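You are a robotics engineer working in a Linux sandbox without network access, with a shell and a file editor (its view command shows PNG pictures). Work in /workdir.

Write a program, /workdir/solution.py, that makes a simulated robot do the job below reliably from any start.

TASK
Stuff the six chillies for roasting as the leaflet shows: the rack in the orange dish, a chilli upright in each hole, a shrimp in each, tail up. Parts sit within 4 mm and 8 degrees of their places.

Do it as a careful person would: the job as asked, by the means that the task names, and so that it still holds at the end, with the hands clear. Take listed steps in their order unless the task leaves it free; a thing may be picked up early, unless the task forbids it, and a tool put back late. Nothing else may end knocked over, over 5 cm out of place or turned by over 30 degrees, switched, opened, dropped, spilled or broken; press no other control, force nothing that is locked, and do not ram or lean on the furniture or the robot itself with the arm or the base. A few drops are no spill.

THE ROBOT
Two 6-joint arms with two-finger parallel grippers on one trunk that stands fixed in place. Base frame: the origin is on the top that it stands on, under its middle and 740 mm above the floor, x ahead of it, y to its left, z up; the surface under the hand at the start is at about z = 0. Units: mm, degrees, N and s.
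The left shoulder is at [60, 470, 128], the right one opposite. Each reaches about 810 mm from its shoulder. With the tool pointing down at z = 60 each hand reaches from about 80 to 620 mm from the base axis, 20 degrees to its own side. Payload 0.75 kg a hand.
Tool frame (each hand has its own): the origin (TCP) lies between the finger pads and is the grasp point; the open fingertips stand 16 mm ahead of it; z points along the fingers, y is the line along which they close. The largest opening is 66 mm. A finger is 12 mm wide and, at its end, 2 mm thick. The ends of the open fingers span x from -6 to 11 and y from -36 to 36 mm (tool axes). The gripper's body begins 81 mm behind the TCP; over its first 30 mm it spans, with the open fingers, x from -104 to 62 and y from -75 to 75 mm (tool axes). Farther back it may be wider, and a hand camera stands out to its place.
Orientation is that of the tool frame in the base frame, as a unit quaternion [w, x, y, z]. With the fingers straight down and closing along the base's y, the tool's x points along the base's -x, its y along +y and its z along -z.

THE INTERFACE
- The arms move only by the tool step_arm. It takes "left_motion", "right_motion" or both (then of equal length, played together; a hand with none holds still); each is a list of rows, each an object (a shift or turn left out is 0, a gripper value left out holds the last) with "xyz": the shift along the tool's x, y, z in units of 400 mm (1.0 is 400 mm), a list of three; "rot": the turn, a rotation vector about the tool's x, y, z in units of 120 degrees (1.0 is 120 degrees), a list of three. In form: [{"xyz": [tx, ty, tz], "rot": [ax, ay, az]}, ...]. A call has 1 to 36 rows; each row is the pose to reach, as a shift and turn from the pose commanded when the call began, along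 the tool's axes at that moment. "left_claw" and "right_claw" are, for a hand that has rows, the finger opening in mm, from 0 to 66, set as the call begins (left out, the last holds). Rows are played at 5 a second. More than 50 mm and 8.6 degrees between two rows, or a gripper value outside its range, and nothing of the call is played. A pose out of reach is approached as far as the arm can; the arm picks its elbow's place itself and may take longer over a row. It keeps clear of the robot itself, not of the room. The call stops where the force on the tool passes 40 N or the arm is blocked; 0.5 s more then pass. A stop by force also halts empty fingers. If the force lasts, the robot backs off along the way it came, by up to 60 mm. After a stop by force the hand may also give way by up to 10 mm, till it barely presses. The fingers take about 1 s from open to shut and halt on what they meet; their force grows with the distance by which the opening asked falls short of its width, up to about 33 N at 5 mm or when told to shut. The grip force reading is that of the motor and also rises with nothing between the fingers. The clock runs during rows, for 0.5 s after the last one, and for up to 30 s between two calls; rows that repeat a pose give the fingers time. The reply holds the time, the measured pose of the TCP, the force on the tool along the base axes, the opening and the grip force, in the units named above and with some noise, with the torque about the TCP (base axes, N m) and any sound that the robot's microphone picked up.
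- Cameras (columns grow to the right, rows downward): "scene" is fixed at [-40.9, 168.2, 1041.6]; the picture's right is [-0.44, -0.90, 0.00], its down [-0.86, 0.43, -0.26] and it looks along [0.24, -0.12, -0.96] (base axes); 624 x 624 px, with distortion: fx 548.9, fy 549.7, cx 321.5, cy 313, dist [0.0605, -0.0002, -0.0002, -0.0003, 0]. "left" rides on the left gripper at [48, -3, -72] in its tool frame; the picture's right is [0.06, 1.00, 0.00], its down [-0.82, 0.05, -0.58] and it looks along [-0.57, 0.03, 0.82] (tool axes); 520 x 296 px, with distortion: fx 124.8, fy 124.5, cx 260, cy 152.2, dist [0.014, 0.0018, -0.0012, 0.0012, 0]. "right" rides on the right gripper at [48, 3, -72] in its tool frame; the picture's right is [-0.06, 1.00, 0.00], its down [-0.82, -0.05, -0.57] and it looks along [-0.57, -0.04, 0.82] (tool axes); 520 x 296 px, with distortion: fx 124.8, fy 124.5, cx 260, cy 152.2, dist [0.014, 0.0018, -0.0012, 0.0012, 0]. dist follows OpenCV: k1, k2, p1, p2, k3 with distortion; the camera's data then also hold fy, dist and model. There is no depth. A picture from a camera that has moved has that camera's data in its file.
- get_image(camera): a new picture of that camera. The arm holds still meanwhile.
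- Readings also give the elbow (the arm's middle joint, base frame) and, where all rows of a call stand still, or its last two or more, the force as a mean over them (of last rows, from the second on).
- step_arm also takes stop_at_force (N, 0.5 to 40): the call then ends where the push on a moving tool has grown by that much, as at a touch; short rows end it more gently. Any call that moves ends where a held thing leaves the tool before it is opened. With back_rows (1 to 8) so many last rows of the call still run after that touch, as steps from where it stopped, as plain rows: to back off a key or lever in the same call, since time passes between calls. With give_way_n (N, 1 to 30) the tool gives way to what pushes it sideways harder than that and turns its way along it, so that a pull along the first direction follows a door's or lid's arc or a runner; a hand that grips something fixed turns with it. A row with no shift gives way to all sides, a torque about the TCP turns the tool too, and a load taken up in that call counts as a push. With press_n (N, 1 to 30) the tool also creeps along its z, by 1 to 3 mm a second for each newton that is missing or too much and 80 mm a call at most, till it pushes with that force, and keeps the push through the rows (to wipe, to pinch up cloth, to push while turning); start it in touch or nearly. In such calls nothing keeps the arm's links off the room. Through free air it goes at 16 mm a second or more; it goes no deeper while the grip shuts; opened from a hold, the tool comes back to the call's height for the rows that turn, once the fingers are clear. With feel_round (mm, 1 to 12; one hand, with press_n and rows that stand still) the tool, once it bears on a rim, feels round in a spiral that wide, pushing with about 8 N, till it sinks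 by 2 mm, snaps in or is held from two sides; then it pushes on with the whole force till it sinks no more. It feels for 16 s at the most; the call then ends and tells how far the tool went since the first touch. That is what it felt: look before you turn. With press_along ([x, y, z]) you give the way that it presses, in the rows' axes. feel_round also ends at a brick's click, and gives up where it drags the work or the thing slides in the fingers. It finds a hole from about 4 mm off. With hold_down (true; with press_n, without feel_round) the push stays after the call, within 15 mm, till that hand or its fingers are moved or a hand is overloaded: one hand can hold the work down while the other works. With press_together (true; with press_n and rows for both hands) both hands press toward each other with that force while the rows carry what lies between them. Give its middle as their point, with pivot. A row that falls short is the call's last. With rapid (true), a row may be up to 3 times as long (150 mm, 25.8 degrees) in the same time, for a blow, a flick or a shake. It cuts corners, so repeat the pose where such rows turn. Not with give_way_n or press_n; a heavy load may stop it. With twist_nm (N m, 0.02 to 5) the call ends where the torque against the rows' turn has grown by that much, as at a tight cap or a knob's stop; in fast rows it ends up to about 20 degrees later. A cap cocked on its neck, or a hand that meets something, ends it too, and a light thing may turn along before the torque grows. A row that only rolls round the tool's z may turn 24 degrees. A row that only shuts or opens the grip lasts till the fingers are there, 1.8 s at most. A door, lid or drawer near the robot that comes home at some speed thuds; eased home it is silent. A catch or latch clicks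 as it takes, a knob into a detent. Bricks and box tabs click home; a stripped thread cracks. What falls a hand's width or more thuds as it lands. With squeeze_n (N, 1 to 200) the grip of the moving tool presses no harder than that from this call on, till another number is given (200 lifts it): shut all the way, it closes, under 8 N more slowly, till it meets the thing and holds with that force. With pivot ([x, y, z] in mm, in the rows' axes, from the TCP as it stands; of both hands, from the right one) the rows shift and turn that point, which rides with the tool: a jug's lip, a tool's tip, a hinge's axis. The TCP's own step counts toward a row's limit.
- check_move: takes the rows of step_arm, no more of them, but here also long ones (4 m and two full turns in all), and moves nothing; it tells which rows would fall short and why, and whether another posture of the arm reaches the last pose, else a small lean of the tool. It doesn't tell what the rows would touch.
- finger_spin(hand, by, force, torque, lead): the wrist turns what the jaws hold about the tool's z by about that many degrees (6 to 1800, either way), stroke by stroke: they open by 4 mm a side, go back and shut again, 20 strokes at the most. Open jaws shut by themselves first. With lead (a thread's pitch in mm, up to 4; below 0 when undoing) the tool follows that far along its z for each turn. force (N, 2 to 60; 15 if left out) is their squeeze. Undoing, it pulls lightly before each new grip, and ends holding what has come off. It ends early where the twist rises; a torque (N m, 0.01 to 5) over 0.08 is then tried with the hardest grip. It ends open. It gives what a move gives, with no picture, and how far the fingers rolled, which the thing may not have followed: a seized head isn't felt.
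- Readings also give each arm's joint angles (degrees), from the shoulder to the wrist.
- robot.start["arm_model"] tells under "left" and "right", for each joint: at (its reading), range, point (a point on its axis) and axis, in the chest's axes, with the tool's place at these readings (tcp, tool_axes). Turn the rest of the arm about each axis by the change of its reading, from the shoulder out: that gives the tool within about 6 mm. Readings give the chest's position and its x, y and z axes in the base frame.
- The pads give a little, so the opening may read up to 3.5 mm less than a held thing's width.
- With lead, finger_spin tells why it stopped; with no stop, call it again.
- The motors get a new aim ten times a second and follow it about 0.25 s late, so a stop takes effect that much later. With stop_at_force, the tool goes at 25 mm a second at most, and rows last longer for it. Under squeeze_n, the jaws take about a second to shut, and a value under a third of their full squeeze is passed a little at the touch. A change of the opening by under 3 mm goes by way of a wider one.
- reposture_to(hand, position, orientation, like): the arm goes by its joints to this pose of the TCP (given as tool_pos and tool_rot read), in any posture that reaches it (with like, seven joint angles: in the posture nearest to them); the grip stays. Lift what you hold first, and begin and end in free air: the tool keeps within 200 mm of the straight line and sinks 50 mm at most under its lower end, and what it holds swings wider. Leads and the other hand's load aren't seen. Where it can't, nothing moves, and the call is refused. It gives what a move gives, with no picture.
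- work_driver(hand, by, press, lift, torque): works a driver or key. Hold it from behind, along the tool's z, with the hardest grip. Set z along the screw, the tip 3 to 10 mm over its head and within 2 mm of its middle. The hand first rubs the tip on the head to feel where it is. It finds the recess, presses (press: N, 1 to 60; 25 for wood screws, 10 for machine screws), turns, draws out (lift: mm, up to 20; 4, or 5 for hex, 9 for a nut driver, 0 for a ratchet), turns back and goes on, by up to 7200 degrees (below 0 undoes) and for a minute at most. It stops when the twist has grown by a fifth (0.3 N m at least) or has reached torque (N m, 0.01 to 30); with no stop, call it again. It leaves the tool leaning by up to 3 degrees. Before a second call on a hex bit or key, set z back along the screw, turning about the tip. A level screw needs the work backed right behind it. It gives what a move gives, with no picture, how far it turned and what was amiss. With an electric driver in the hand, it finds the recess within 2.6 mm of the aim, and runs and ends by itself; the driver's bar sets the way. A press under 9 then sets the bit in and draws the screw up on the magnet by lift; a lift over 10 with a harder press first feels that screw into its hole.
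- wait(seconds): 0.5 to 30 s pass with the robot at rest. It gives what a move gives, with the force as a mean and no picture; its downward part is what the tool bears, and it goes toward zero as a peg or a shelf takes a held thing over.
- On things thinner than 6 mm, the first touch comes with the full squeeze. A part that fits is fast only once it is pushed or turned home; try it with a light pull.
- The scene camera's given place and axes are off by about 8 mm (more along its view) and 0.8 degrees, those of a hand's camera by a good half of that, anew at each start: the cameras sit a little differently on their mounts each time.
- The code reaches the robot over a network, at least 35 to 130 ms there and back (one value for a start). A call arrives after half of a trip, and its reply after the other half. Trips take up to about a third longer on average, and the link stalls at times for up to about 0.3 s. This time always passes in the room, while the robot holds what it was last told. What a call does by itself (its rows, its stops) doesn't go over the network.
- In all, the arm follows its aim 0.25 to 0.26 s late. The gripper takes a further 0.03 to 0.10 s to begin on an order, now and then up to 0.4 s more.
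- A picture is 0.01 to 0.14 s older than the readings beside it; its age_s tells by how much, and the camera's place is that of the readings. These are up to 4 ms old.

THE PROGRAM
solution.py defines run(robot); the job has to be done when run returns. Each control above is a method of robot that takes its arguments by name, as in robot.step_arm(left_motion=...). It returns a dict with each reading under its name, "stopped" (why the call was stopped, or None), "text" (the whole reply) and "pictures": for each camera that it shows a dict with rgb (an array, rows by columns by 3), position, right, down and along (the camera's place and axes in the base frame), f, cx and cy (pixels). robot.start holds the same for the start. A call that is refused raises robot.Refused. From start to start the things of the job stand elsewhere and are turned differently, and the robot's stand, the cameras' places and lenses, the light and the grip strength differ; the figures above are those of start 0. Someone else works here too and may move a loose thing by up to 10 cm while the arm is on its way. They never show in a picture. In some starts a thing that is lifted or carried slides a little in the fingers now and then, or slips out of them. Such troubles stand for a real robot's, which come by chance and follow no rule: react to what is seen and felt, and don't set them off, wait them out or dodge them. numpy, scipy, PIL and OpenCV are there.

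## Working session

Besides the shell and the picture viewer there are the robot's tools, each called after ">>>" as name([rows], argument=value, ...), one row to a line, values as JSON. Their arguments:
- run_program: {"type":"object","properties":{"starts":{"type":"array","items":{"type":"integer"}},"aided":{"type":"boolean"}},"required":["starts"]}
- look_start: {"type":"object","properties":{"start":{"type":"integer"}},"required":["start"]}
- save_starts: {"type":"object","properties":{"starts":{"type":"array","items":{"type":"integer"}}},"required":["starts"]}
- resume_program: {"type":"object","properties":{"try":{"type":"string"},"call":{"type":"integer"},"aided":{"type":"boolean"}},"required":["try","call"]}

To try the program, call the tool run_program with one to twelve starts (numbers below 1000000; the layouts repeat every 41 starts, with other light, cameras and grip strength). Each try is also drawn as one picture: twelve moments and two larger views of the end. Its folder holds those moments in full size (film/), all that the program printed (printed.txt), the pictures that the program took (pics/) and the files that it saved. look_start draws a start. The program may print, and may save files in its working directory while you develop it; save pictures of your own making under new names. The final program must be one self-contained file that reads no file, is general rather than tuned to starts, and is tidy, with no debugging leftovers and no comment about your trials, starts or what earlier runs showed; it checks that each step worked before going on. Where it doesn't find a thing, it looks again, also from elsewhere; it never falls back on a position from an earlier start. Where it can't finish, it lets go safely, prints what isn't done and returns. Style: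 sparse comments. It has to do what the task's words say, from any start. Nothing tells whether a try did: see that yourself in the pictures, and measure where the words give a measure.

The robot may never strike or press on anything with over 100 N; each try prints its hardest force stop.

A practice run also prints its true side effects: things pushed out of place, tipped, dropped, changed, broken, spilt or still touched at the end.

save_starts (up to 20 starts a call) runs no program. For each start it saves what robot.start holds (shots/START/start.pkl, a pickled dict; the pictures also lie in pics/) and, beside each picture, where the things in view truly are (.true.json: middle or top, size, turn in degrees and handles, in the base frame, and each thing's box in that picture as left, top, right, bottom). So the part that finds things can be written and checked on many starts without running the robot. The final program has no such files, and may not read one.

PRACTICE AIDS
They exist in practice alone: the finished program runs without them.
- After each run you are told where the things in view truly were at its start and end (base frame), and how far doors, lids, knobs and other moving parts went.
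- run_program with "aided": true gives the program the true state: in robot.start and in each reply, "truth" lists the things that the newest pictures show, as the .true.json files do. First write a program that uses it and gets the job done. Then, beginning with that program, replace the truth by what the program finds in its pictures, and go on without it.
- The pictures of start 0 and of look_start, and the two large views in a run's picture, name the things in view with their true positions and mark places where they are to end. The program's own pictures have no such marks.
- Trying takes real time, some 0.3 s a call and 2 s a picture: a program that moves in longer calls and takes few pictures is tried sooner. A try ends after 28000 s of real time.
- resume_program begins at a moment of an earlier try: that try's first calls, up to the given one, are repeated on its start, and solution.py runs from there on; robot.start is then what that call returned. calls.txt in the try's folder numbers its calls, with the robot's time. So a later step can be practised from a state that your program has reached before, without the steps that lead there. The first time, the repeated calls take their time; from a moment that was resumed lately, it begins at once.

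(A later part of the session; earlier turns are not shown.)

```bash
cd /workdir; cat src/bench.py
```

```text
# ------------------------------------------------------------------- bench

# Views for the left arm, mirrored for the right: target, distance, the tool's heading, and the way and angle of the slant.
TOUR = [((260, 290), 370, 180, 0, 0), ((230, 30), 320, 180, -90, 12), ((400, 20), 290, 180, 0, 20), ((280, 130), 330, -90, -90, 15),
        ((280, 300), 290, 90, 0, 20), ((290, 40), 250, 135, -60, 30), ((270, 290), 270, -135, -90, 25), ((300, 0), 230, -120, -30, 25)]
FLATS = ("shrimp board", "dish", "rack", "chilli board")
OPEN, LEAFLET_BAR = 66, 0.55


class Setback(Exception):
    """A step went wrong; it may be tried again."""


class Bench:
    """What is known of the things on the top, and the ways to move among them and look at them."""

    def __init__(self, robot):
        self.robot = robot
        self.arms = [Arm(robot, "right"), Arm(robot, "left")]
        self.world = World(self.arms)
        self.parts, self.parked, self.doubted = [], set(), set()
        self.leaflet, self.leaflet_score = flat_pose(460, 0, -90), LEAFLET_BAR
        self.charted, self.seated, self.views = False, False, {}

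    def carrier(self, name):
        return partial(self.world.spot, name) if name else pose

    def lying(self, food):
        return [part for part in self.parts if part.kind is food and part.hole is None and all(part is not arm.held for arm in self.arms)]

    def standing(self, food, hole):
        return next((part for part in self.parts if part.kind is food and part.hole == hole), None)

    def count(self, food):
        return sum(part.kind is food for part in self.parts)

    def nearer_arm(self, point):
        return min(self.arms, key=lambda arm: np.linalg.norm(arm.chain.shoulder - point))

    def room(self, mover, skip=()):
        room = Room()
        room.box(pose(), [-55, -55, 0], [55, 55, 1100])
        room.box(self.leaflet @ pose(rot([-20, 0, 0])), [-350, -8, -50], [350, 200, 290])
        for arm in self.arms:
            room.posts += [(*arm.chain.shoulder[:2], radius, top) for radius, top in ((116, 84), (76, 190))]
            if arm is not mover and arm not in skip:
                room.add(arm_balls(arm, arm.q, np.vstack([HAND_BALLS, [[0, 0, -35, 55]]])))
        frames = [(name, self.world.spot(name)) for name in self.world.known if name not in skip]
        if self.seated:
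            frames.append(("dish", shifted(self.world.spot("rack"), -FLOOR * UP)))
        for part in self.parts:
            if part.kind is RACK and part not in skip:
                frames.append(("rack", part.T))
            elif part not in skip:
                room.add(placed(part.T, part.kind.balls))
        for name, T in frames:
            for low, high in BOXES[name]:
                room.box(T, low, high)
        return room

    def free_space(self, arm, skip=()):
        """The room to keep clear of; while things are unaccounted for, it takes in all that may stand on the top."""
        room = self.room(arm, (arm.held, *skip))
        if not self.charted:
            room.box(pose(), [100, -600, 0], [520, 600, 110 if any(part.hole is not None for part in self.parts) else 80])
        return room

    @staticmethod
    def balls(arm):
        hand = hand_balls(arm.opening)
        return hand if arm.held is None else np.vstack([hand, placed(arm.held.local, arm.held.kind.balls)])

    # Moving

    def check(self, arm, went):
        part = arm.held
        if part is not None and not part.hold.width[0] < arm.opening < part.hold.width[1]:
            self.lose(arm)
            raise Setback(f"the {part.kind.name} left the fingers")
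        if not went:
            raise Setback(f"the {arm.side} arm was stopped: {arm.reply['stopped']}")

    def lose(self, arm):
        self.parts.remove(arm.held)
        arm.held, arm.load = None, 0.0

    def travel(self, arm, q):
        route = None if q is None else find_route(arm, self.free_space(arm), q, self.balls(arm))
        if route is None:
            raise Setback(f"the {arm.side} arm has no clear way")
        self.parked.discard(arm)
        self.check(arm, arm.follow(route, rest=2))

    def reach(self, arm, T, step=12.0, within=None, point=(0, 0, 0), **options):
        path = arm.line(T, step)
        if path is None:
            raise Setback(f"the {arm.side} arm doesn't reach")
        self.check(arm, arm.follow(path, **options))
        if within:
            self.check(arm, arm.settle(T, within, point))
        return apply(arm.T, point) - apply(T, point)

    def park(self, arm):
        if arm not in self.parked:
            self.travel(arm, arm.solve(pose(tool_axes(180, 0), [300, arm.chain.shoulder[1], 220])))
            self.parked.add(arm)

    def make_way(self, arm):
        for other in self.arms:
            if other is not arm:
                self.park(other)

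    def open_wide(self, arm):
        if arm.held is None and arm.opening < OPEN - 3:
            arm.grip(OPEN, rows=2)

    # Looking

    def look(self, arm):
        view = View(arm, self.robot.get_image(camera=arm.side)["pictures"][arm.side])
        if not self.charted and arm.opening > OPEN - 3:
            self.world.seat_camera(view)
        view.shown, missed = self.world.absorb(view, lambda name: self.room(arm, [name]))
        self.doubted = (self.doubted | missed) - view.shown
        self.views[arm] = view
        return view

    def prospect(self, arm, q, name):
        """How much of a flat thing's outline, lengthwise and across, a picture from q would show."""
        now, arm.q = arm.q, q
        room = self.room(arm, [name])
        edges = self.world.in_sight(self.views[arm], name, arm.camera(q, arm.error)[0], self.world.x, lambda name: room)
        arm.q = now
        lengthwise = np.sum(np.abs(edges[:, 1, 0]) > 0.7)
        return np.sqrt(lengthwise * (len(edges) - lengthwise))

    def peer(self, arm, name, options, tries=2):
        """Look for a partly hidden thing from the best of these postures, till it shows where it was thought."""
        room, balls = self.free_space(arm), self.balls(arm)
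        options = [q for q in options if q is not None and strain(q) < 3 and clearance(arm, room, q, balls) > 25]
        options.sort(key=lambda q: np.abs(q - arm.q).sum() / 25 - min(self.prospect(arm, q, name), 35))
        for q in options[:tries]:
            self.travel(arm, q)
            view = self.look(arm)
            if name in view.shown:
                return view
        return None

    def glance(self, arm, target, *wish):
        self.make_way(arm)
        self.open_wide(arm)
        q = gaze(arm, self.free_space(arm), self.balls(arm), np.asarray(target, float), *wish)
        if q is None:
            return None
        self.travel(arm, q)
        return self.look(arm)

    def tour(self, arm, shift=0.0):
        side = np.sign(arm.chain.shoulder[1])
        for (x, y), distance, head, toward, slant in TOUR:
            view = self.glance(arm, (x - shift / 2, side * (y + shift), 0), distance, side * head, side * toward, slant)
            if view is not None:
                yield view

    def admit(self, view, name):
        """Look for a flat thing in a picture. Of its two like ways round, it gets the one nearer to what it had."""
        before = self.world.x[SPOTS[name]][2]
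        guesses = [guess[1:] for guess in flat_guesses(view, name, self.world.height[name])[:3] if guess[0] > 0.36]
        if name == "rack" and self.world.height[name] and "dish" in self.world.known:
            guesses.append(self.world.x[SPOTS["dish"]])
        guesses = [(x, y, before + wrap(yaw - before, 180)) for x, y, yaw in guesses]
        found = self.world.admit(view, name, guesses, lambda name: self.room(view.arm, [name]))
        if found:
            self.doubted.discard(name)
        return found

    def survey(self):
        """Find the flat things, and from them how each arm differs from its readings."""
        world = self.world
        for arm in self.arms:
            before = world.x.copy(), world.P.copy(), set(world.known)
            for shift in (0, 50, -50):
                agreed = 0
                for view in self.tour(arm, shift):
                    agreed += min(len(view.shown), 2)
                    for name in FLATS:
                        if name not in world.known and (world.known or name == FLATS[0] or shift):
                            self.admit(view, name)
                    if "rack" in world.known:
                        for score, *place in leaflet_guesses(view, world.x[SPOTS["rack"]][0] + 50):
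                            if score > self.leaflet_score:
                                self.leaflet, self.leaflet_score = flat_pose(*place), score
                if agreed >= 7 and not self.doubted:
                    break
                world.keep(before[0].copy(), before[1].copy())
                world.known, self.doubted = set(before[2]), set()
            else:
                raise Setback(f"the {arm.side} hand's pictures don't agree with each other")
        self.doubted.clear()
        self.locate(*(name for name in FLATS if name not in world.known))
        if self.leaflet_score == LEAFLET_BAR:
            self.leaflet[0, 3] = 15 + max(apply(world.spot(name), EDGES[name][:, 0])[:, 0].max() for name in FLATS)
        self.charted = True

    def locate(self, *names):
        """Find these flat things anew: first near where they were, then anywhere."""
        world, charted = self.world, self.charted
        missing = [name for name in FLATS if name in names]
        world.known -= set(missing)
        self.charted = False
        holders = [arm for arm in self.arms if arm.held is not None]
        try:
            while missing:
                last = world.spot(missing[0])[:3, 3]
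                arms = holders or sorted(self.arms, key=lambda arm: arm is not self.nearer_arm(last))
                near = (self.glance(arms[0], last, 300, head) for head in (180, 130, -130) if last.any())
                for view in chain(filter(None, near), *(self.tour(arm, shift) for shift in (0, 60) for arm in arms)):
                    missing = [name for name in missing if not self.admit(view, name)]
                    if not missing:
                        return
                raise Setback("not found: " + ", ".join(missing))
        finally:
            self.charted = charted

    def confirm(self, arm, *names):
        """Make sure that these flat things stand where they were thought."""
        unsure = [name for name in names if name in self.doubted or name not in self.world.known]
        if unsure and all(name in self.world.known for name in unsure):
            view = self.glance(arm, self.world.spot(unsure[0])[:3, 3], 240, 180)
            unsure = [name for name in unsure if view is None or name not in view.shown]
        if unsure:
            self.locate(*unsure)

    def ground(self, x, y):
        """What a thing at this spot lies on, and how high that is."""
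        for name, height in (("rack", DECK), ("dish", FLOOR), ("chilli board", BOARD), ("shrimp board", BOARD)):
            T = self.world.spot(name)
            if name in self.world.known and np.all(np.abs(apply(inv(T), [x, y, 0])[:2]) < BOXES[name][0][1][:2]):
                return name, T[2, 3] + height
        return None, 0.0

    def measure(self, kind, guess, pivot, spread, views, skip):
        hides = self.room(views[0].arm, skip).hides
        return fit(kind.outline, guess, pivot, spread, [(view, hides) for view in views], kind.colour)

    def measure_lying(self, food, T, view, skip, wide=1.0):
        return self.measure(food, T, pose(None, food.centre(T)), [1, 1, 5 * wide, 3.5 * wide, 3.5 * wide, 0.7], [view], skip)

    def in_full_view(self, view, food, T, skip, within):
        eye, pts = view.C[:3, 3], apply(T, food.shape.centres)
        distance = np.linalg.norm(eye - food.centre(T))
        seen = view.clear(view.pixels(pts), 6) & ~self.room(view.arm, skip).hides(eye, pts)
        return seen.mean() > 0.8 and distance < within and eye[2] - food.centre(T)[2] > 0.6 * distance

    def review(self, view, food, wanted=None):
        """Bring the list of lying parts up to date with a picture."""
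        for part in self.lying(food):
            if part is wanted or self.in_full_view(view, food, part.T, [part], 240):
                found = self.measure_lying(food, part.T, view, [part])
                if found.quality > food.bar and found.count > 20:
                    part.put(found.T)
                elif part is wanted or found.quality < food.bar - 0.15:
                    self.parts.remove(part)
        for level in (0.7 * BOARD, FLOOR + DECK):
            for _, x, y, yaw, rest in food.guesses(view, level) if self.count(food) < 6 else []:
                name, ground = self.ground(x, y)
                T = food.lying(x, y, yaw, rest, ground)
                if abs(ground - level) < 10 and self.count(food) < 6 and self.is_new(food, T) and self.in_full_view(view, food, T, [], 330):
                    tries = [self.measure_lying(food, food.lying(x, y, yaw + turn, rest, ground), view, [], 1.6) for turn in food.turns]
                    found = max(tries, key=lambda found: found.quality)
                    if found.quality > food.bar and self.is_new(food, found.T):
                        self.parts.append(Part(food, self.carrier(name), found.T))

    def is_new(self, food, T):
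        room = Room()
        for part in self.parts:
            room.add(placed(part.T, part.kind.balls))
        return np.median(room.gaps(placed(T, food.balls * [1, 1, 1, 0]))) > 2

    def search(self, food):
        """Look till all six are accounted for: on their board, round the dish, and then everywhere."""
        board, dish = self.world.spot(food.board), self.world.spot("rack" if self.seated else "dish")
        spots = [board[:3, 3] + [x, y, 0] for x, y in ((-70, 0), (-100, 70), (-100, -70), (10, 70), (10, -70), (50, 0))]
        spots += [(board[:3, 3] + dish[:3, 3]) / 2] + [apply(dish, [x, y, 0]) for x, y in ((0, 0), (0, 110), (0, -110), (140, 0), (-140, 0))]
        spots += sorted((np.array([x, y, 0.0]) for x in (150, 290, 430) for y in range(-560, 561, 160)),
                        key=lambda spot: np.linalg.norm(spot - board[:3, 3]))
        for k, spot in enumerate(spots):
            if self.count(food) == 6:
                return
            view = self.glance(self.nearer_arm(spot + 0.3 * board[:3, 3]), spot, 210, 180 + 25 * ((k + 1) % 3 - 1))
            if view is not None:
                self.review(view, food)
```

```bash
cd /workdir; cat src/job.py
```

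```text
# --------------------------------------------------------------------- job

HOVER = 48.0
# A shrimp comes to rest leaning toward its tail, so its chilli is set leaning a little the other way.
SAG, LEAN = 7.0, 4.0
Plan = namedtuple("Plan", "score arm part grip how")
Stop = namedtuple("Stop", "score hole spin drop")


def about(point, turn):
    return pose(None, point) @ pose(rot(turn)) @ pose(None, -np.asarray(point, float))


def raised(T, mm):
    return shifted(T, mm * UP)


def likelier(narrow, wide):
    return wide if wide.quality > narrow.quality + 0.08 else narrow


def best(plans, what):
    plan = max(plans, key=lambda plan: plan.score, default=None)
    if plan is None or plan.score == -np.inf:
        raise Setback("no way to " + what)
    return plan


class Job(Bench):
    def __init__(self, robot):
        super().__init__(robot)
        self.done, self.unchecked = set(), set()

    def holder(self):
        return next((arm for arm in self.arms if arm.held is not None), None)

    def room_for(self, *parts):
        return self.room(None, [*parts, *self.arms, *(arm.held for arm in self.arms)])

    def close_on(self, arm, part, grip, hold, refresh):
        """Come down on a part, looking on the way, and grip it. `grip` is the tool's pose in its frame."""
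        self.make_way(arm)
        self.open_wide(arm)
        entry = backed(grip, 14) if hold.aside else grip
        self.travel(arm, arm.solve(raised(part.T @ entry, HOVER), 1.0))
        refresh(self.look(arm))
        arm.grip(hold.opening, rows=2)
        self.reach(arm, raised(part.T @ entry, 0 if hold.aside else 20), within=2.0, point=pad(hold.depth))
        miss = self.reach(arm, part.T @ grip, 7, 1.2, pad(hold.depth))
        if np.linalg.norm(miss) > 4.5:
            raise Setback(f"the fingers didn't get round the {part.kind.name}")
        if not hold.width[0] < arm.grip(0, hold.squeeze, rows=7) < hold.width[1]:
            arm.grip(hold.opening)
            raise Setback(f"the fingers missed the {part.kind.name}")
        off_centre = (inv(arm.T) @ part.T @ grip @ [*pad(hold.depth), 1])[1]
        part.put(shifted(part.T, -off_centre * arm.T[:3, 1]), lambda: arm.T)
        arm.held, arm.load, part.hole, part.hold = part, part.kind.mass, None, hold

    def see_rack(self, view):
        if "rack" not in view.shown:
            self.doubted.add("rack")
            raise Setback("the rack isn't where it was")

    def measure_held(self, *views):
        """See how the part sits in the fingers; False while in doubt. One picture alone isn't believed on a long slide."""
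        part = views[0].arm.held
        sights, pivot = [(view.from_hand(), Room().hides) for view in views], pose(None, pad(part.hold.depth))
        narrow, wide = (fit(part.kind.outline, part.local, pivot, spread, sights) for spread in ([2, 3, 2, 1.2, 0.6, 1.2], [2, 14, 2, 6, 0.6, 6]))
        found = likelier(narrow, wide)
        if found.quality < 0.85 - 0.11 * len(views) or len(views) == 1 and found is wide and gap(narrow.T, wide.T)[0] > 3:
            return False
        part.local = found.T
        return True

    def study_held(self, arm, poses):
        """Look at the held part from these poses of the tool, till it is plain how it sits."""
        views = []
        for T in poses:
            if T is not None:
                q = arm.solve(T, 1.0)
                if q is None:
                    continue
                self.travel(arm, q)
            views.append(self.look(arm))
            if self.measure_held(*views):
                return True
        return False

    def let_go(self, arm, carrier):
        part = arm.held
        part.put(part.T, self.carrier(carrier))
        arm.held, arm.load = None, 0.0
        arm.grip(part.hold.release)
        return part

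    def withdraw(self, arm, back=35.0):
        for mm, up in ((back, 30), (back, 10), (0, 45), (back / 2, 10), (0, 20)):
            T = backed(arm.T, mm)
            first, second = arm.line(T), arm.line(raised(T, up), start=T)
            if first and second:
                return self.check(arm, arm.follow(first + second))

    # The rack

    def rack_ends(self, rack, dish):
        return min((dish @ pose(rot([0, 0, turn])) for turn in (0, 180)), key=lambda T: gap(rack, T)[1])

    def plan_rack(self):
        rack, dish = self.world.spot("rack"), raised(self.world.spot("dish"), FLOOR)
        goal, room = self.rack_ends(rack, dish), self.room_for("rack", "dish")
        stops = [rack, raised(rack, HOVER), raised(blend(rack, goal, 0.5), HOVER), raised(goal, HOVER), goal]
        return best((Plan(ease(arm, room, [T @ grip for T in stops], 48, 100) - abs(lean) / 2, arm, None, grip, None)
                     for arm in self.arms for lean, grip in top_grips(RACK.top)), "carry the rack")

    def lift_rack(self):
        plan = self.plan_rack()
        arm, rack = plan.arm, Part(RACK, self.carrier("rack"), self.world.spot("rack"))
        self.close_on(arm, rack, plan.grip, RACK.top, self.see_rack)
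        self.parts.append(rack)
        self.world.known.discard("rack")
        self.reach(arm, raised(arm.T, HOVER), free=False)
        return arm

    def lower_rack(self, arm):
        """Set the rack into the dish. An end that catches on the rim tilts it, and the aim is shifted away from that end."""
        rack, aim = arm.held, FLOOR * UP

        def tool(height):
            return shifted(self.rack_ends(rack.T, self.world.spot("dish")), aim + height * UP) @ inv(rack.local)

        self.measure_held(self.look(arm))
        beside = (arm.solve(tool(height) @ pose(rot([roll, 0, 0]), [ahead, aside, 0]))
                  for height, roll, ahead, aside in product((100, 150), (-25, 0, 25), (-40, 40), (-210, -140, 140, 210)))
        if self.peer(arm, "dish", beside) is None:
            self.locate("dish")
        self.travel(arm, arm.solve(tool(HOVER), 1.0))
        for _ in range(4):
            if not self.study_held(arm, [None, tool(HOVER + 20), tool(HOVER + 40)]):
                raise Setback("the rack isn't seen in the fingers")
            self.reach(arm, tool(32), 15, 1.0, free=False)
            self.reach(arm, tool(7), 5, free=False)
            self.study_held(arm, [None, None])
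            slope = rack.T[:3, 2] * [1, 1, 0]
            if np.linalg.norm(slope) < 0.05 and rack.T[2, 3] < FLOOR + 14:
                break
            aim += 20 * slope
            self.reach(arm, raised(arm.T, 30), free=False)
        else:
            raise Setback("the rack doesn't go into the dish")
        self.reach(arm, tool(7), 4, 1.2, free=False)
        self.reach(arm, tool(-2), 4, free=False)
        arm.load = 0.0
        self.reach(arm, arm.T, free=False)
        self.parts.remove(self.let_go(arm, "dish"))
        outward = np.sign(rack.T[0, 1])
        self.world.put_into("rack", "dish", flat_pose(*rack.T[:2, 3], bearing(outward * rack.T[:3, 0]), FLOOR))
        self.world.loosen("rack", 2.5, 1.5)
        self.withdraw(arm, 30)

    def rack_is_seated(self, arm):
        world = self.world
        self.open_wide(arm)
        room, balls, middle = self.free_space(arm), self.balls(arm), world.spot("dish")[:3, 3]
        around = [gaze(arm, room, balls, middle, 260, head, head + 180, slant, 10) for head in range(60, 301, 30) for slant in (0, 35)]
        view = self.peer(arm, "dish", around, 4)
        if view is None or "rack" not in view.shown:
            self.locate("dish", "rack")
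            view = self.views[arm]
        rack = world.spot("rack")
        found = self.measure(RACK, rack, raised(rack, DECK), [3, 3, 1, 1, 1, 5], [view], ["rack"]).T
        mm, deg = gap(found, self.rack_ends(rack, raised(world.spot("dish"), FLOOR)))
        return mm < 2.8 and deg < 3

    def seat_rack(self):
        for _ in range(4):
            arm = self.holder()
            if arm is None:
                self.confirm(self.nearer_arm(self.world.spot("rack")[:3, 3]), "rack", "dish")
                arm = self.lift_rack()
            self.lower_rack(arm)
            if self.rack_is_seated(arm):
                self.world.known.discard("dish")
                self.seated = True
                return
        raise Setback("the rack doesn't sit in the middle of the dish")

    # Planning for chillies and shrimps

    def berth(self, food, hole, spin=0.0):
        """Where a part is to be let down to."""
        if food is CHILLI:
            return self.world.spot("rack") @ food.seat(hole) @ about([0, 0, DECK], [0, -LEAN, 0]) @ pose(rot([0, 0, spin]))
        return self.standing(CHILLI, hole).T @ pose(rot([0, 0, spin]), [0, 0, food.level])

    def stops(self, arm, room, food, hole, grip, hold, drops):
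        """The turns about the upright with which a part can be let into a hole; a shrimp's right turn is much preferred."""
        for spin in range(0, 360, 10) if hold is not food.top else [0]:
            T, cost = self.berth(food, hole, spin), 0
            if food is SHRIMP and spin:
                cost = 25 if room.gaps(placed(T @ pose(rot([0, SAG, 0])), food.balls[-4:])).min() > 3 else np.inf
            above = ease(arm, room, [raised(T, HOVER) @ grip], hold.release) - cost
            for drop in drops if above > -np.inf else []:
                P = raised(T, drop) @ grip
                yield Stop(above + ease(arm, room, [P, backed(P, 35)], hold.release) - drop + drops[0], hole, spin, drop)

    def best_stop(self, arm, room, food, hole, grip, hold, drops):
        """Where to stand a part first: a shrimp may be moved on from another chilli of the row."""
        stop = max([Stop(-np.inf, hole, 0, 0), *self.stops(arm, room, food, hole, grip, hold, drops)])
        if food is SHRIMP and hold is not food.top and stop.score < -45:
            for other in range(6):
                if other != hole and other // 3 == hole // 3 and self.standing(food, other) is None:
                    stop = max([stop, *(s._replace(score=min(s.score, -30) - 15) for s in self.stops(arm, room, food, other, grip, hold, drops))])
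        return stop

    def fetches(self, food, T, around, hole, ends):
        """The ways to take a part that lies at T to a hole; `ends` remembers how each would end."""
        for arm, hold in product(self.arms, food.sides):
            for key, grip in side_grips(hold, T, hold.leans).items():
                case = (arm, hold, key, T[2, 1] > 0)
                if ends.get(case, 0) == -np.inf:
                    continue
                score = ease(arm, around, [T @ grip, raised(T, HOVER) @ grip], hold.opening)
                if score > -np.inf:
                    if case not in ends:
                        ends[case] = self.best_stop(arm, self.room_for(), food, hole, grip, hold, hold.drops[:2]).score
                    yield Plan(score + ends[case] - hold.cost - abs(key[2] - 33) / 4 - 4 * (arm in self.parked), arm, None, grip, hold)

    def plan_fetch(self, food, hole):
        """The best part to fetch; failing that, one to lift with a steeper hand and lay down better."""
        plans, ends, hold = [], {}, food.sides[0]
        for part in self.lying(food):
            around = self.room_for(part)
            urge = 200 * (self.ground(*part.centre[:2])[0] == "rack")
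            plans += [plan._replace(score=plan.score + urge, part=part) for plan in self.fetches(food, part.T, around, hole, ends)]
            for arm, (key, grip) in product(self.arms, side_grips(hold, part.T, (0, 10, 20, 30)).items()):
                score = ease(arm, around, [part.T @ grip, raised(part.T, HOVER) @ grip], hold.opening)
                plans.append(Plan(score + urge - 80 - key[2] / 3 - np.linalg.norm(part.centre - arm.chain.shoulder) / 50, arm, part, grip, hold))
        return best(plans, f"pick up a {food.name}")

    def plan_rest(self, arm, hole):
        """A free spot on the board from which the held part can be fetched."""
        part, board = arm.held, self.world.spot(arm.held.kind.board)
        food, room, grip = part.kind, self.room_for(), inv(part.local)
        options, ends = [], {}
        for x, y, yaw, rest in product(range(-80, 81, 40), range(-80, 81, 40), range(0, 360, 30), range(len(food.rests))):
            T = food.lying(*apply(board, [x, y, 0])[:2], yaw, rest, BOARD)
            if (T @ grip)[2, 2] < -0.5 and room.gaps(placed(raised(T, 12), food.balls)).min() > 8:
                options.append((ease(arm, room, [raised(T, 2) @ grip, raised(T, HOVER) @ grip], part.hold.opening), len(options), T))
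        plans = []
        for score, _, T in sorted(options, reverse=True)[:150]:
            if score > -np.inf:
                onward = max((plan.score for plan in self.fetches(food, T, room, hole, ends)), default=-np.inf)
                plans.append(Plan(score + max(onward, -200) - gap(T, part.T)[1] / 30, arm, part, grip, T))
        return best(plans, f"lay the {food.name} down").how

    def plan_regrip(self, part, ways):
        """How to grip a standing part from above and take it through one of these lists of poses, each with its cost."""
        room, hold, plans = self.room_for(part), part.kind.top, []
        for arm, (lean, grip) in product(self.arms, top_grips(hold)):
            start = ease(arm, room, [part.T @ grip, raised(part.T, HOVER) @ grip], hold.opening) - abs(lean) / 3 - 4 * (arm in self.parked)
            for cost, poses in ways if start > -np.inf else []:
                plans.append(Plan(start + ease(arm, room, [T @ grip for T in poses], hold.release) - cost, arm, part, grip, poses))
        return best(plans, f"grip the {part.kind.name} from above")

    def turns(self, part):
        """The ways to turn a standing shrimp's tail outward while its head stays in the chilli."""
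        others = self.room_for(part, self.standing(CHILLI, part.hole))
        spin = bearing((inv(self.berth(SHRIMP, part.hole)) @ part.T)[:3, 0])
        for start, lift in product((spin, spin - 360 * np.sign(spin)), (5, 16, 28)):
            poses = [raised(self.berth(SHRIMP, part.hole, s), lift) for s in np.linspace(start, 0, int(abs(start) / 8) + 2)]
            free = min(others.gaps(placed(T, SHRIMP.balls[3:])).min() for T in poses)
            if free > 1:
                yield lift / 3 + abs(start) / 30 + 2 * max(7 - free, 0), [part.T, *poses]

    # Handling chillies and shrimps

    def fetch(self, food, hole):
        self.search(food)
        _, arm, part, grip, hold = self.plan_fetch(food, hole)
        known = self.count(food)

        def refresh(view):
            self.review(view, food, part)
            if part not in self.parts or self.count(food) < known:
                raise Setback(f"a {food.name} isn't where it was")

        self.close_on(arm, part, grip, hold, refresh)
        self.reach(arm, raised(arm.T, HOVER), 16)
        self.measure_held(self.look(arm))

    def lay_down(self, arm, hole):
        part, T = arm.held, self.plan_rest(arm, hole)
        self.travel(arm, arm.solve(raised(T, HOVER) @ inv(part.local), 1.0))
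        self.measure_held(self.look(arm))
        self.reach(arm, raised(T, 20) @ inv(part.local), within=2.0)
        self.reach(arm, raised(T, 2) @ inv(part.local), 6, 1.5)
        self.let_go(arm, part.kind.board).put(T)
        self.withdraw(arm, 20)

    def deliver(self, arm, hole):
        """Stand the held part in the rack, or lay it down where this grip won't do."""
        part = arm.held
        self.confirm(arm, "rack")
        stop = self.best_stop(arm, self.room_for(), part.kind, hole, inv(part.local), part.hold, part.hold.drops)
        if stop.score == -np.inf or not self.stand(arm, *stop[1:]):
            self.lay_down(arm, hole)

    def stand(self, arm, hole, spin, drop):
        """Let the held part down into its place, unless it has slid. False if it can't be seen how it sits."""
        part, before = arm.held, arm.held.local

        def tool(height):
            return raised(self.berth(part.kind, hole, spin), height) @ inv(part.local)

        if not self.study_held(arm, [tool(HOVER + rise) for rise in (6, 36, 66)]) and part.hold is not part.kind.top:
            return False
        if gap(arm.T, tool(HOVER + 6))[0] > 12:
            self.travel(arm, arm.solve(tool(HOVER + 6), 1.0))
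            self.look(arm)
        if "rack" not in self.doubted and gap(before, part.local)[0] < 5:
            for height, step, within in ((HOVER, 12, 1.5), (drop + 14, 8, 1.2), (drop, 5, 1.2)):
                self.reach(arm, tool(height), step, within, part.local[:3, 3])
            self.release(arm, hole, spin)
        return True

    def place(self, part, hole, spin=0.0):
        """Note a part as standing in a hole, till a look tells better."""
        rest = self.berth(SHRIMP, hole, spin) @ pose(rot([0, SAG, 0])) if part.kind is SHRIMP else self.berth(CHILLI, hole)
        part.put(rest, self.carrier("rack"))
        part.hole = hole
        self.unchecked.add(hole)

    def release(self, arm, hole, spin=0.0):
        self.place(self.let_go(arm, "rack"), hole, spin)
        self.withdraw(arm)

    def lose(self, arm):
        """What slips out over an empty hole may have gone into it."""
        part, T = arm.held, arm.held.T
        super().lose(arm)
        for hole in range(6) if self.seated else []:
            if self.standing(part.kind, hole) is None and (part.kind is CHILLI or self.standing(CHILLI, hole) is not None):
                local = inv(self.berth(part.kind, hole)) @ T
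                if np.linalg.norm(local[:2, 3]) < 18:
                    self.place(part, hole, bearing(local[:3, 0]))
                    self.parts.append(part)

    def regrip(self, part, ways):
        plan = self.plan_regrip(part, ways)
        self.close_on(plan.arm, part, plan.grip, part.kind.top, self.see_rack)
        return plan.arm, plan.how

    def straighten(self, part):
        hole = part.hole
        arm, (T,) = self.regrip(part, [(0, [raised(self.berth(CHILLI, hole), CHILLI.top.drops[0])])])
        self.reach(arm, T @ inv(part.local), 3, 1.0, part.local[:3, 3])
        self.release(arm, hole)

    def turn(self, part):
        hole = part.hole
        arm, poses = self.regrip(part, list(self.turns(part)))
        grip, head = inv(part.local), part.local[:3, 3]
        self.reach(arm, poses[1] @ grip, 6, 1.5, head)
        path = [arm.solve(T @ grip, 1.0) for T in poses[2:]]
        if any(q is None for q in path):
            raise Setback(f"the {arm.side} arm doesn't reach")
        self.check(arm, arm.follow(path))
        self.reach(arm, raised(self.berth(SHRIMP, hole), SHRIMP.top.drops[0]) @ grip, 5, 1.0, head)
        self.release(arm, hole)

    def lift_out(self, part, hole):
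        T = self.berth(SHRIMP, hole)
        arm, _ = self.regrip(part, [(0, [raised(T, HOVER), T])])
        self.reach(arm, raised(arm.T, HOVER))

    # Checking

    def measure_standing(self, part, views, wide=1.0):
        T = part.T
        if part.kind is CHILLI:
            pivot, spread = T @ pose(None, [0, 0, DECK]), [3, 3, 0.01, 0.6, 0.6, 1.2]
        else:
            pivot, spread = T, [3.5, 3.5, 6, 1, 1, 2]
        return self.measure(part.kind, T, pivot, wide * np.array(spread), views, [part])

    def inspect(self, hole):
        """Measure what stands in a hole, from two sides or more."""
        busy = [arm for arm in self.arms if arm not in self.parked]
        arm, views = busy[0] if busy else self.nearer_arm(self.world.spot("rack")[:3, 3]), []
        self.confirm(arm, "rack")
        target = apply(self.world.spot("rack"), HOLES[hole] + [0, 0, 30])
        away, parts = bearing(target - arm.chain.shoulder), [self.standing(food, hole) for food in (CHILLI, SHRIMP)]
        missing = parts = [part for part in parts if part is not None]
        for turn, slant in ((-50, 40), (50, 40), (0, 10), (-90, 25), (90, 25)):
            view = self.glance(arm, target, 140, away + turn + 180, away + turn, slant, 13)
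            if view is not None and "rack" in view.shown:
                views.append(view)
            if len(views) >= 2:
                missing = []
                for part in parts[::-1]:
                    found = likelier(*(self.measure_standing(part, views, wide) for wide in (1, 2.5)))
                    if found.quality > 0.55:
                        part.put(found.T)
                    else:
                        missing.append(part)
                if not missing:
                    break
        if len(views) < 2:
            self.doubted.add("rack")
            raise Setback("the rack isn't seen")
        self.unchecked.discard(hole)
        if missing and missing[0] is parts[-1]:
            self.parts.remove(parts[-1])
            raise Setback(f"the {parts[-1].kind.name} doesn't stand in its place")

    def posture(self, part):
        """A standing part's turn (sideways, outward, round the upright) and the shift of its middle, against its place."""
        local = inv(part.kind.seat(part.hole)) @ part.local
        return rotvec(local[:3, :3]), part.kind.centre(local) - part.kind.middle

    def is_crooked(self, part):
        (sideways, outward, spin), shift = self.posture(part)
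        if part.kind is CHILLI:
            return abs(sideways) > 3.5 or not -6.5 < outward < 1.5
        return np.hypot(sideways, spin) > 4.5 or shift[2] > 1

    def fill(self, food, hole):
        touches = 0
        for _ in range(24):
            part = next((part for part in self.parts if part.kind is food and part.hole is not None and (food, part.hole) not in self.done), None)
            if self.holder() is not None:
                self.deliver(self.holder(), hole)
            elif self.unchecked:
                self.inspect(min(self.unchecked))
            elif part is None:
                self.fetch(food, hole)
            elif part.hole != hole:
                self.lift_out(part, hole)
            elif food is SHRIMP and self.is_crooked(part) and touches < 4:
                touches += 1
                self.turn(part)
            elif self.is_crooked(self.standing(CHILLI, hole)) and touches < 4:
                touches += 1
                self.straighten(self.standing(CHILLI, hole))
            else:
                self.done.add((food, hole))
                return
        raise Setback(f"the {food.name} doesn't get into its place")

    def recover(self):
        for arm in self.arms:
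            if arm not in self.parked and arm.T[2, 3] < 130:
                self.withdraw(arm, 0 if arm.held else 35)

    def persist(self, step, *details, tries=5):
        for _ in range(tries):
            try:
                step(*details)
                return True
            except Setback as why:
                print(f"Setback: {why}.")
                self.recover()
        return False

    def order(self, food):
        """The far row first; in each row, first the hole farthest from where the parts lie."""
        holes, board = apply(self.world.spot("rack"), HOLES), self.world.spot(food.board)[:3, 3]
        return sorted(range(6), key=lambda hole: (hole // 3, -np.linalg.norm(holes[hole] - board)))

    def work(self):
        if not self.persist(self.survey, tries=2):
            return
        for food in (CHILLI, SHRIMP):
            self.persist(self.search, food)
        if not self.persist(self.seat_rack):
            return
        for food in (CHILLI, SHRIMP):
            for hole in self.order(food):
                if not self.persist(self.fill, food, hole):
                    return
        for arm in self.arms:
            self.park(arm)


def run(robot):
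    Job(robot).work()
```

```bash
cd /workdir; cat dev/hooks.py dev/hist.py dev/snap.py dev/pics.py dev/steps.py dev/sub.py; ls runs | tail -30
```

```text
# ---- dev hooks
import pickle, time, traceback
np.set_printoptions(precision=1, suppress=True, linewidth=220)
LOG=[]; TR=[]; STATE={'truth':None,'t':0,'depth':0}
TN={'dish':'roasting dish','rack':'chilli rack','chilli board':'chilli board','shrimp board':'shrimp board'}
def note(*a):
    TR.append(f"{len(LOG)-1:4d} {STATE['t']:5.0f}s "+' '*STATE['depth']+' '.join(str(x) for x in a))
def strip(d):
    d=dict(d)
    if d.get('pictures'): d['pictures']={k:{a:b for a,b in p.items() if a!='rgb'} for k,p in d['pictures'].items()}
    return d
class Rec:
    def __init__(s,r): s.r=r; s.start=r.start; s.Refused=r.Refused; LOG.append(('start',None,strip(r.start)))
    def __getattr__(s,n):
        def f(**k):
            try: d=getattr(s.r,n)(**k)
            except s.Refused as e:
                LOG.append((n,k,{'refused':str(e)})); note('REFUSED',n,e); raise
            LOG.append((n,k,strip(d))); STATE['t']=d.get('t',STATE['t'])
            if n=='get_image': STATE['truth']=d.get('truth')
            if d.get('stopped'): note('STOPPED',d['stopped'])
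            for line in d['text'].split('\n'):
                if any(w in line for w in('sound','heard','thud','short','click')) and n!='check_move': note('TEXT',line[:200])
            return d
        return f
def show(x):
    if isinstance(x,Arm): return x.side
    if isinstance(x,Part): return f'<{x.kind.name} {x.hole} {(x.kind.centre(x.T) if x.kind is not RACK else x.T[:3,3])}>'
    if isinstance(x,(Food,Rack)): return x.name
    if isinstance(x,Plan): return f'Plan({x.score:.0f},{show(x.arm)},{show(x.part)}'+(',wall' if getattr(x.how,'aside',0) else '')+')'
    if isinstance(x,Fit): return f'Fit(n{x.count},q{x.quality:.2f})'
    if isinstance(x,(bool,int,str,type(None),np.bool_)): return str(x)
    if isinstance(x,float): return f'{x:.2f}'
    if isinstance(x,np.ndarray): return str(x) if x.ndim==1 else f'@{x[:3,3]}'
    return '_'
def traced(cls,name,before=True,after=None):
    if not hasattr(cls,name): return
    f=getattr(cls,name)
    def g(self,*a,**k):
        if before: note(name,*[show(x) for x in a])
        STATE['depth']+=1; t0=time.process_time()
        try: r=f(self,*a,**k)
        except Setback as e:
            note('SETBACK in',name,e); raise
        finally: STATE['depth']-=1
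        if after: after(self,r,time.process_time()-t0,*a)
        return r
    setattr(cls,name,g)
def true_centre(part): return apply(part.T,(0,0,36) if part.kind is CHILLI else (18,0,32))
def versus(part):
    if part.kind is RACK: ts=[t for t in STATE['truth'] or [] if t['name']==TN['rack']]; c=apply(part.T,[0,0,35])
    else: ts=[t for t in STATE['truth'] or [] if part.kind.name in t['name'] and t['name'][0] in 'hw']; c=true_centre(part)
    if not ts: return f'{c}'
    t=min(ts,key=lambda t:np.linalg.norm(c-t['centre']))
    return f"{c} err {c-t['centre']} tilt {angle(part.T[:3,2],UP):.1f}/{t['tilt']} yaw {bearing(part.T[:3,0]):.0f}/{t['yaw']}"
SNAPS={}
def carrier_name(J,p):
    c=p.carrier
    for a in J.arms:
        if a.held is p: return a.side
    return c.args[0] if isinstance(c,partial) else None
def hold_index(p): return None if p.hold is None else -1 if p.hold is p.kind.top else p.kind.sides.index(p.hold)
def state_of(J):
    W=J.world
    return dict(x=W.x.copy(),P=W.P.copy(),height=dict(W.height),known=set(W.known),leaflet=J.leaflet.copy(),charted=J.charted,seated=J.seated,doubted=set(J.doubted),
        arms=[(a.q.copy(),a.opening,a in J.parked,a.command.copy(),a.way.copy(),a.lag.gain.copy(),a.lag.cov.copy(),a.load) for a in J.arms],
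        parts=[(p.kind.name,p.hole,p.local.copy(),carrier_name(J,p),hold_index(p)) for p in J.parts],truth=STATE['truth'],
        done=[(f.name,h) for f,h in J.done],unchecked=set(J.unchecked))
def load_state(J,s):
    W=J.world; W.keep(s['x'].copy(),s['P'].astype(float)); W.height=dict(s['height']); W.known=set(s['known'])
    J.leaflet,J.charted,J.seated,J.doubted,J.unchecked=s['leaflet'],s['charted'],s['seated'],set(s['doubted']),set(s['unchecked'])
    K={'rack':RACK,'chilli':CHILLI,'shrimp':SHRIMP}; J.done={(K[f],h) for f,h in s['done']}
    for a,(q,o,p,c,w,g,cov,load) in zip(J.arms,s['arms']):
        a.q,a.opening,a.command,a.way,a.lag.gain,a.lag.cov,a.load=q,o,c,w,g.copy(),cov.copy(),load
        if p: J.parked.add(a)
    for kn,hole,local,car,hi in s['parts']:
        arm=next((a for a in J.arms if a.side==car),None)
        p=Part(K[kn],(lambda a=arm:a.T) if arm else J.carrier(car),pose()); p.local=local; p.hole=hole; J.parts.append(p)
        p.hold=None if hi is None else p.kind.top if hi==-1 else p.kind.sides[hi]
        if arm: arm.held=p
    J.truth=s['truth']
def snap(J,view):
    s=state_of(J); s['P']=s['P'].astype('f4'); s['view']=(view.arm.side,view.q.copy(),view.C.copy(),set(view.shown)); SNAPS[len(LOG)-1]=s
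MARKS={}
def after_look(J,view,dt,arm):
    snap(J,view)
    o=[]
    for n in sorted(view.shown):
        t=[t for t in STATE['truth'] or [] if t['name']==TN[n]]; x=J.world.x[SPOTS[n]]
        o.append(n[:2]+(str(np.r_[x[:2]-t[0]['centre'][:2],wrap(x[2]-t[0]['yaw'],180)]) if t else ''))
    note('look',arm.side,arm.T[:3,3],*o,'DOUBT' if J.doubted else '',*J.doubted,f'{dt:.1f}s')
def hook():
    def marked(name):
        f=getattr(Job,name)
        def g(J,*a):
            MARKS[len(LOG)-1]=state_of(J); return f(J,*a)
        setattr(Job,name,g)
    for n in 'fetch inspect turn straighten seat_rack'.split(): marked(n)
    for n in 'survey locate search lift_rack lower_rack seat_rack fetch lay_down deliver stand inspect regrip straighten turn release lift_out fill recover close_on withdraw lose give_up audit peer confirm'.split(): traced(Job,n)
    traced(Job,'look',False,after_look)
    traced(Job,'admit',False,lambda J,r,dt,v,n: r and note('admit',n,J.world.x[SPOTS[n]],f'{dt:.1f}s'))
    for n in 'plan_rack plan_fetch plan_regrip plan_rest rack_is_seated'.split(): traced(Job,n,False,lambda J,r,dt,*a,n=n:note(n,show(r),f'{dt:.1f}s'))
    traced(Job,'is_crooked',False,lambda J,r,dt,p:note('crooked',p.kind.name,r,*J.posture(p)))
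    traced(Job,'best_stop',False,lambda J,r,dt,*a: J.holder() and note('best_stop',r))
    global fit
    real_fit=fit
    def fit(outline,guess,*a,**k):
        r=real_fit(outline,guess,*a,**k); STATE.setdefault('fits',[]).append(f'n{r.count},q{r.quality:.2f},{gap(r.T,guess)[0]:.0f}mm,{gap(r.T,guess)[1]:.0f}d'); return r
    def fits(): return ' '.join(STATE.pop('fits',[]))
    traced(Job,'measure_held',False,lambda J,r,dt,*v: note('held',r,versus(v[0].arm.held),fits()))
    traced(Job,'review',False,lambda J,r,dt,v,food,*a: note('review',food.name,J.count(food),*([versus(a[0])] if a and a[0] is not None else []),fits(),f'{dt:.1f}s'))
    def insp(J,r,dt,hole):
        note('fits',fits())
        for food in(CHILLI,SHRIMP):
            p=J.standing(food,hole)
            if p: note('stands',food.name,versus(p),'posture',*J.posture(p))
    traced(Job,'inspect',False,insp)
    traced(Job,'reach',False,lambda J,r,dt,arm,T,*a: note('reach',T[:3,3],'miss',r,'F',np.array(arm.reply[arm.side+'_force']),'o',arm.opening))
    traced(Job,'travel',False,lambda J,r,dt,arm,q: note('travel',arm.side,q.round(),f'{dt:.1f}s'))
    traced(Arm,'grip',False,lambda A,r,dt,*a: note('grip',*a,'->',r))
hook()
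real_run=run
def run(robot):
    try: real_run(Rec(robot))
    except Exception: print(traceback.format_exc()[-1200:]); note(traceback.format_exc())
    finally:
        pickle.dump(LOG,open('log.pkl','wb')); pickle.dump(SNAPS,open('snaps.pkl','wb')); pickle.dump(MARKS,open('marks.pkl','wb')); open('trace.txt','w').write('\n'.join(TR)+'\n')
        print('calls',len(LOG),'t',STATE['t'])
import sys,pickle,numpy as np
sys.path.insert(0,'/workdir/dev')
from pics import rundir
def series(name):
    L=pickle.load(open(rundir(name)+'/log.pkl','rb')); rack=None; out={}
    for i,(n,k,d) in enumerate(L):
        if n!='get_image' or not d.get('truth'): continue
        T=d['truth']; r=[t for t in T if t['name']=='chilli rack']
        if r: rack=r[0]
        if rack is None or abs(rack['centre'][2]-39)>1: continue
        a=np.radians(rack['yaw']); X=np.array([np.cos(a),np.sin(a)]); X*=np.sign(-X[1]); Y=np.array([-X[1],X[0]])
        for t in T:
            c=np.array(t['centre']); p=c[:2]-rack['centre'][:2]; x,y=p@X,p@Y
            if t['name'][0] in 'hw' and abs(x)<95 and abs(y)<75 and 30<c[2]<80 and t['tilt']<30:
                if t['name'][0]=='h': h=int(np.argmin([np.hypot(x-hx,y-hy) for hy in(29,-29) for hx in(-57,0,57)]))
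                else:
                    w=np.radians(t['yaw']); q=p-22*np.array([np.cos(w),np.sin(w)]); h=int(np.argmin([np.hypot(q@X-hx,q@Y-hy) for hy in(29,-29) for hx in(-57,0,57)]))
                s=1 if h<3 else -1
                spin=(t['yaw']-np.degrees(np.arctan2(*(s*Y)[::-1]))+180)%360-180
                out.setdefault((h,t['name'][0]),[]).append((i,d['t'],t['tilt'],spin,s*y-29,x-(-57,0,57)[h%3],c[2],t.get('foot_top_z')))
    return out
if __name__=='__main__':
  for name in sys.argv[1:]:
    S=series(name); print(name)
    for key in sorted(S):
        last=None; o=[]
        for i,t,tilt,spin,out,side,z,ft in S[key]:
            cur=(tilt,round(spin)) if key[1]=='w' else (tilt,)
            if cur!=last: o.append(f'{i}:{tilt}'+(f'/{spin:.0f}/z{z:.0f}' if key[1]=='w' else ''))
            last=cur
        print(' ',key[0],key[1],' '.join(o[-16:]))
import os; os.environ['PARTS']='kin arm room vision shapes world food plan bench job'
exec(open('/workdir/dev/lib2.py').read()); cv2.setNumThreads(1)
from pics import picfiles,rundir
from functools import lru_cache
@lru_cache(4)
def loaded(name):
    d=rundir(name); return pickle.load(open(d+'/log.pkl','rb')),pickle.load(open(d+'/snaps.pkl','rb')),picfiles(d)
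_h=open('/workdir/dev/hooks.py').read(); exec(_h[_h.index('def load_state'):_h.index('def snap(')])
def restore(name,call):
    """The Job as it stood right after this look, and the view."""
    L,S,F=loaded(name); J=Job(Fake(L[0][2])); load_state(J,S[call])
    return J,view_at(J,name,call)
def view_at(J,name,call):
    L,S,F=loaded(name); side,q,C,shown=S[call]['view']; arm=next(a for a in J.arms if a.side==side)
    keep=arm.q,arm.opening; arm.q,arm.opening=S[call]['arms'][J.arms.index(arm)][:2]
    v=View(arm,dict(L[call][2]['pictures'][side],rgb=cv2.imread(F[call])[...,::-1])); v.C,v.shown=C,shown; arm.q,arm.opening=keep
    J.views[arm]=v
    return v
def overlay(view,kind,T,s=3,col=(255,0,0),im=None):
    im=big(view,s) if im is None else im
    e,_=kind.outline(apply(inv(T),view.C[:3,3])); return dots(im,view.pixels(apply(T,e[:,0])),s,col)
import sys,glob,cv2,numpy as np
def picfiles(run):
    calls=[int(l.split()[0]) for l in open(f'{run}/calls.txt') if 'get_image' in l]
    files=sorted((f for f in glob.glob(f'{run}/pics/*.png') if '/000_' not in f),key=lambda f:int(f.split('/')[-1].split('_')[0]))
    return dict(zip(calls,files))
def rundir(name):
    a,_,b=name.partition('_'); return glob.glob(f'/workdir/runs/{a}_start{b or "*"}')[0]
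if __name__=='__main__':
    F=picfiles(rundir(sys.argv[1])); ims=[]
    s=float(sys.argv[3]) if len(sys.argv)>3 else 1.4
    for n in sys.argv[2].split(','):
        im=cv2.resize(cv2.imread(F[int(n)]),None,fx=s,fy=s,interpolation=cv2.INTER_CUBIC)
        cv2.putText(im,n,(5,20),0,0.7,(255,255,255),2); ims.append(im)
    c=2 if s<2.1 else 1
    while len(ims)%c: ims.append(ims[0]*0)
    cv2.imwrite('/tmp/p.png',np.vstack([np.hstack(ims[i:i+c]) for i in range(0,len(ims),c)]))
import sys,pickle,numpy as np
sys.path.insert(0,'/workdir/dev')
from pics import rundir
np.set_printoptions(precision=1,suppress=True,linewidth=200)
L=pickle.load(open(rundir(sys.argv[1])+'/log.pkl','rb'))
for i in range(int(sys.argv[2]),int(sys.argv[3])+1):
    n,k,d=L[i]
    if n!='step_arm': print(i,n); continue
    s='left' if 'left_motion' in k else 'right'; r=k[s+'_motion']
    print(i,s[0],len(r),'cmd',np.array(r[-1]['xyz'])*400,np.array(r[-1]['rot'])*120,'pos',np.array(d[s+'_tool_pos']),'q',np.delete(d[s+'_joint angles'],2),'F',np.array(d[s+'_force']),d[s+'_opening'],d['stopped'] or '')
def sub(f,a,b):
    f='/workdir/src/'+f if '/' not in f else f
    s=open(f).read(); assert s.count(a)==1,(f,a,s.count(a)); open(f,'w').write(s.replace(a,b))
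def between(f,a,z,b):
    f='/workdir/src/'+f if '/' not in f else f
    s=open(f).read(); assert s.count(a)==1,(f,a,s.count(a)); i=s.index(a); j=s.index(z,i+len(a)) if z else len(s); open(f,'w').write(s[:i]+b+s[j:])
011_start38
012_start38
013_start38
014_start1
014_start14
014_start15
014_start18
014_start22
014_start29
014_start30
014_start31
014_start5
014_start7
015_start3
016_start2
017_start2
018_start2
019_start3
020_start17
020_start2
020_start3
020_start5
021_start17
021_start2
021_start3
021_start47
021_start49
021_start5
021_start51
021_start52
```

```bash
cd /workdir; sed -i "s/(i,d\['t'\],t/(i,d.get('t'),t/" dev/hist.py; python3 dev/hist.py 021_17 021_5 021_51 021_49 021_2
```

```text
021_17
  0 h 223:3 245:5 280:6 310:4 334:2 352:1 370:2 384:3 445:2 479:4 520:3 693:2 757:1
  0 w 334:15/12/z70 352:9/9/z68 370:9/0/z67 384:9/-2/z68 463:10/-1/z67 479:11/-2/z67 520:11/-1/z67 543:12/-1/z66 599:13/-1/z66 615:12/-1/z66 676:13/-1/z66 693:12/-1/z66 737:13/-1/z66 757:12/-1/z67 872:13/-1/z66
  1 h 121:20 157:22 174:20 191:0 411:1 430:2 445:4 463:2 479:4 575:5 615:4 757:3
  1 w 411:10/-4/z69 430:9/-3/z67 445:9/-5/z69 463:12/0/z67 479:15/-5/z66 503:15/-4/z66 520:16/-4/z65 575:17/-4/z65 615:16/-4/z65 643:17/-4/z65 757:16/-4/z65
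  2 h 95:5 121:6 157:5 174:6 245:5 280:6 445:5 479:2 503:4 520:3 543:4 557:2 575:0
  2 w 503:15/3/z72 520:17/-15/z69 543:16/-2/z65 557:13/-2/z67 575:12/-2/z67 643:13/-2/z66 676:13/-1/z66 693:12/-1/z66 771:12/0/z66 854:13/0/z66
  3 h 310:3 445:5 615:4 628:0 643:4 659:5 676:2 693:4 757:5 854:4
  3 w 628:7/0/z68 643:10/1/z68 659:15/1/z66 676:13/-15/z66 693:13/-2/z66 757:14/-2/z66 820:14/-1/z66
  4 h 280:4 310:5 445:6 615:5 676:1 693:0 719:4 737:2 757:3 820:5 854:4
  4 w 719:14/-171/z70 737:11/-12/z67 757:14/0/z66 771:11/2/z67 820:17/1/z65 854:16/1/z65 870:17/1/z65
  5 h 245:0 479:1 520:0 575:1 599:0 820:4 836:5 854:3 870:2
  5 w 599:15/-143/z75 820:11/-19/z68 836:12/1/z66 854:9/-1/z68 870:8/-1/z68
021_5
  0 h 151:5 173:6 230:7 260:6 283:0 301:1 552:2
  0 w 260:20/3/z75 283:13/-1/z69 301:10/-3/z68 315:9/-3/z68 333:12/-2/z68 501:13/-3/z67 552:14/-3/z67 570:14/-2/z67 607:15/-2/z67
  1 h 128:1 151:0 173:2 203:5 315:4 367:1
  1 w 367:15/4/z72 386:8/-3/z68 400:8/-2/z68 430:9/-3/z67 483:9/-2/z67 501:10/-3/z67 552:10/-2/z67 747:10/-3/z67
  2 h 99:0 173:1 203:2 301:1 333:0 483:3 501:5 552:4 570:3 607:2 645:0 685:1 727:0
  2 w 462:5/36/z69 483:9/1/z67 501:2/0/z70 552:3/1/z69 570:4/1/z69 589:4/0/z69 607:5/0/z69 645:8/0/z68
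  3 h 230:4 283:5 301:6 552:5 589:3 645:1
  3 w 527:17/-177/z66 552:12/9/z70 570:11/3/z69 589:12/3/z67 607:11/1/z67 685:12/1/z67 705:12/2/z67
  4 h 203:3 230:2 283:1 315:2 333:3 386:2 415:3 589:2 645:1 661:0
  4 w 661:4/0/z69
  5 h 173:2 203:0 230:1 283:0 315:1 386:0 501:1 552:0 633:2 645:7 685:5 727:7
  5 w 633:14/-142/z71 685:15/-142/z70 705:12/-11/z67 727:16/-1/z66 747:18/-1/z64
021_51
  0 h 144:1 173:2 250:3 270:4 287:2 327:0 389:3 405:4 550:1 698:2 745:1
  0 w 250:15/0/z71 270:11/0/z68 287:10/-2/z68 306:10/0/z67 327:9/2/z67 389:11/2/z67 405:12/3/z66 429:13/4/z66 550:12/3/z67 698:13/3/z66 745:13/4/z66
  1 h 116:1 173:2 195:1 353:3 371:5 389:4 405:5 429:3 498:2 550:1 745:0
  1 w 353:17/4/z71 371:17/-3/z66 389:17/-18/z67 405:14/-15/z66 429:12/-6/z66 484:13/-6/z66 526:13/-7/z66 550:12/-8/z67 682:13/-8/z66
  2 h 92:4 116:3 173:4 371:3 389:0 405:1 462:0 484:2 550:0 698:1 764:0
  2 w 462:5/1/z69 484:11/-1/z67 498:9/-2/z68 550:10/-2/z67 631:11/-2/z67 651:11/-1/z67 698:11/-2/z67 721:11/-1/z67
  3 h 217:2 327:1 389:2 405:5 429:4 498:3 526:1 550:4 608:5 745:6
  3 w 526:9/-100/z71 550:11/-2/z67 567:8/-1/z68 589:12/-4/z67 608:12/0/z66 631:13/0/z66 745:13/2/z66
  4 h 195:0 405:3 429:5 498:3 550:1 567:0 631:2 651:0 667:1 682:0 745:2
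  4 w 631:8/140/z69 651:8/-7/z68 667:9/0/z67 698:8/-1/z68 745:11/-1/z67
  5 h 173:4 371:5 405:6 721:2 745:1 764:5
  5 w 721:10/-152/z71 745:7/-14/z68 764:12/4/z67
021_49
  0 h 181:2
  1 h 140:0 155:5
  2 h 104:0 118:4 155:0
  4 h 223:1
  5 h 203:1
021_2
  0 h 150:5 168:2 213:4 240:5 254:4 282:3 300:5 337:6 397:7 536:6
  0 w 282:15/11/z71 300:14/2/z67 318:15/-4/z67 337:19/-3/z65 354:17/-2/z65 448:18/-2/z65 516:18/-1/z65 559:19/-1/z65
  1 h 128:1 150:0 240:1 318:0 378:3 415:4 429:3 448:2
  1 w 378:19/12/z71 397:12/0/z67 415:11/-2/z67 429:9/-3/z68 448:8/-2/z68 536:9/-2/z68
  2 h 102:1 128:0 213:1 240:2 254:1 448:0 476:3 495:5 516:7 536:5 559:7
  2 w 476:15/10/z70 495:14/0/z66 516:16/-1/z65 536:14/7/z66 559:15/4/z65
  3 h 240:6 254:3 337:2 448:4 536:5 559:4
  4 h 213:2 240:0 448:1 536:0
  5 h 190:0 448:1 536:0
```

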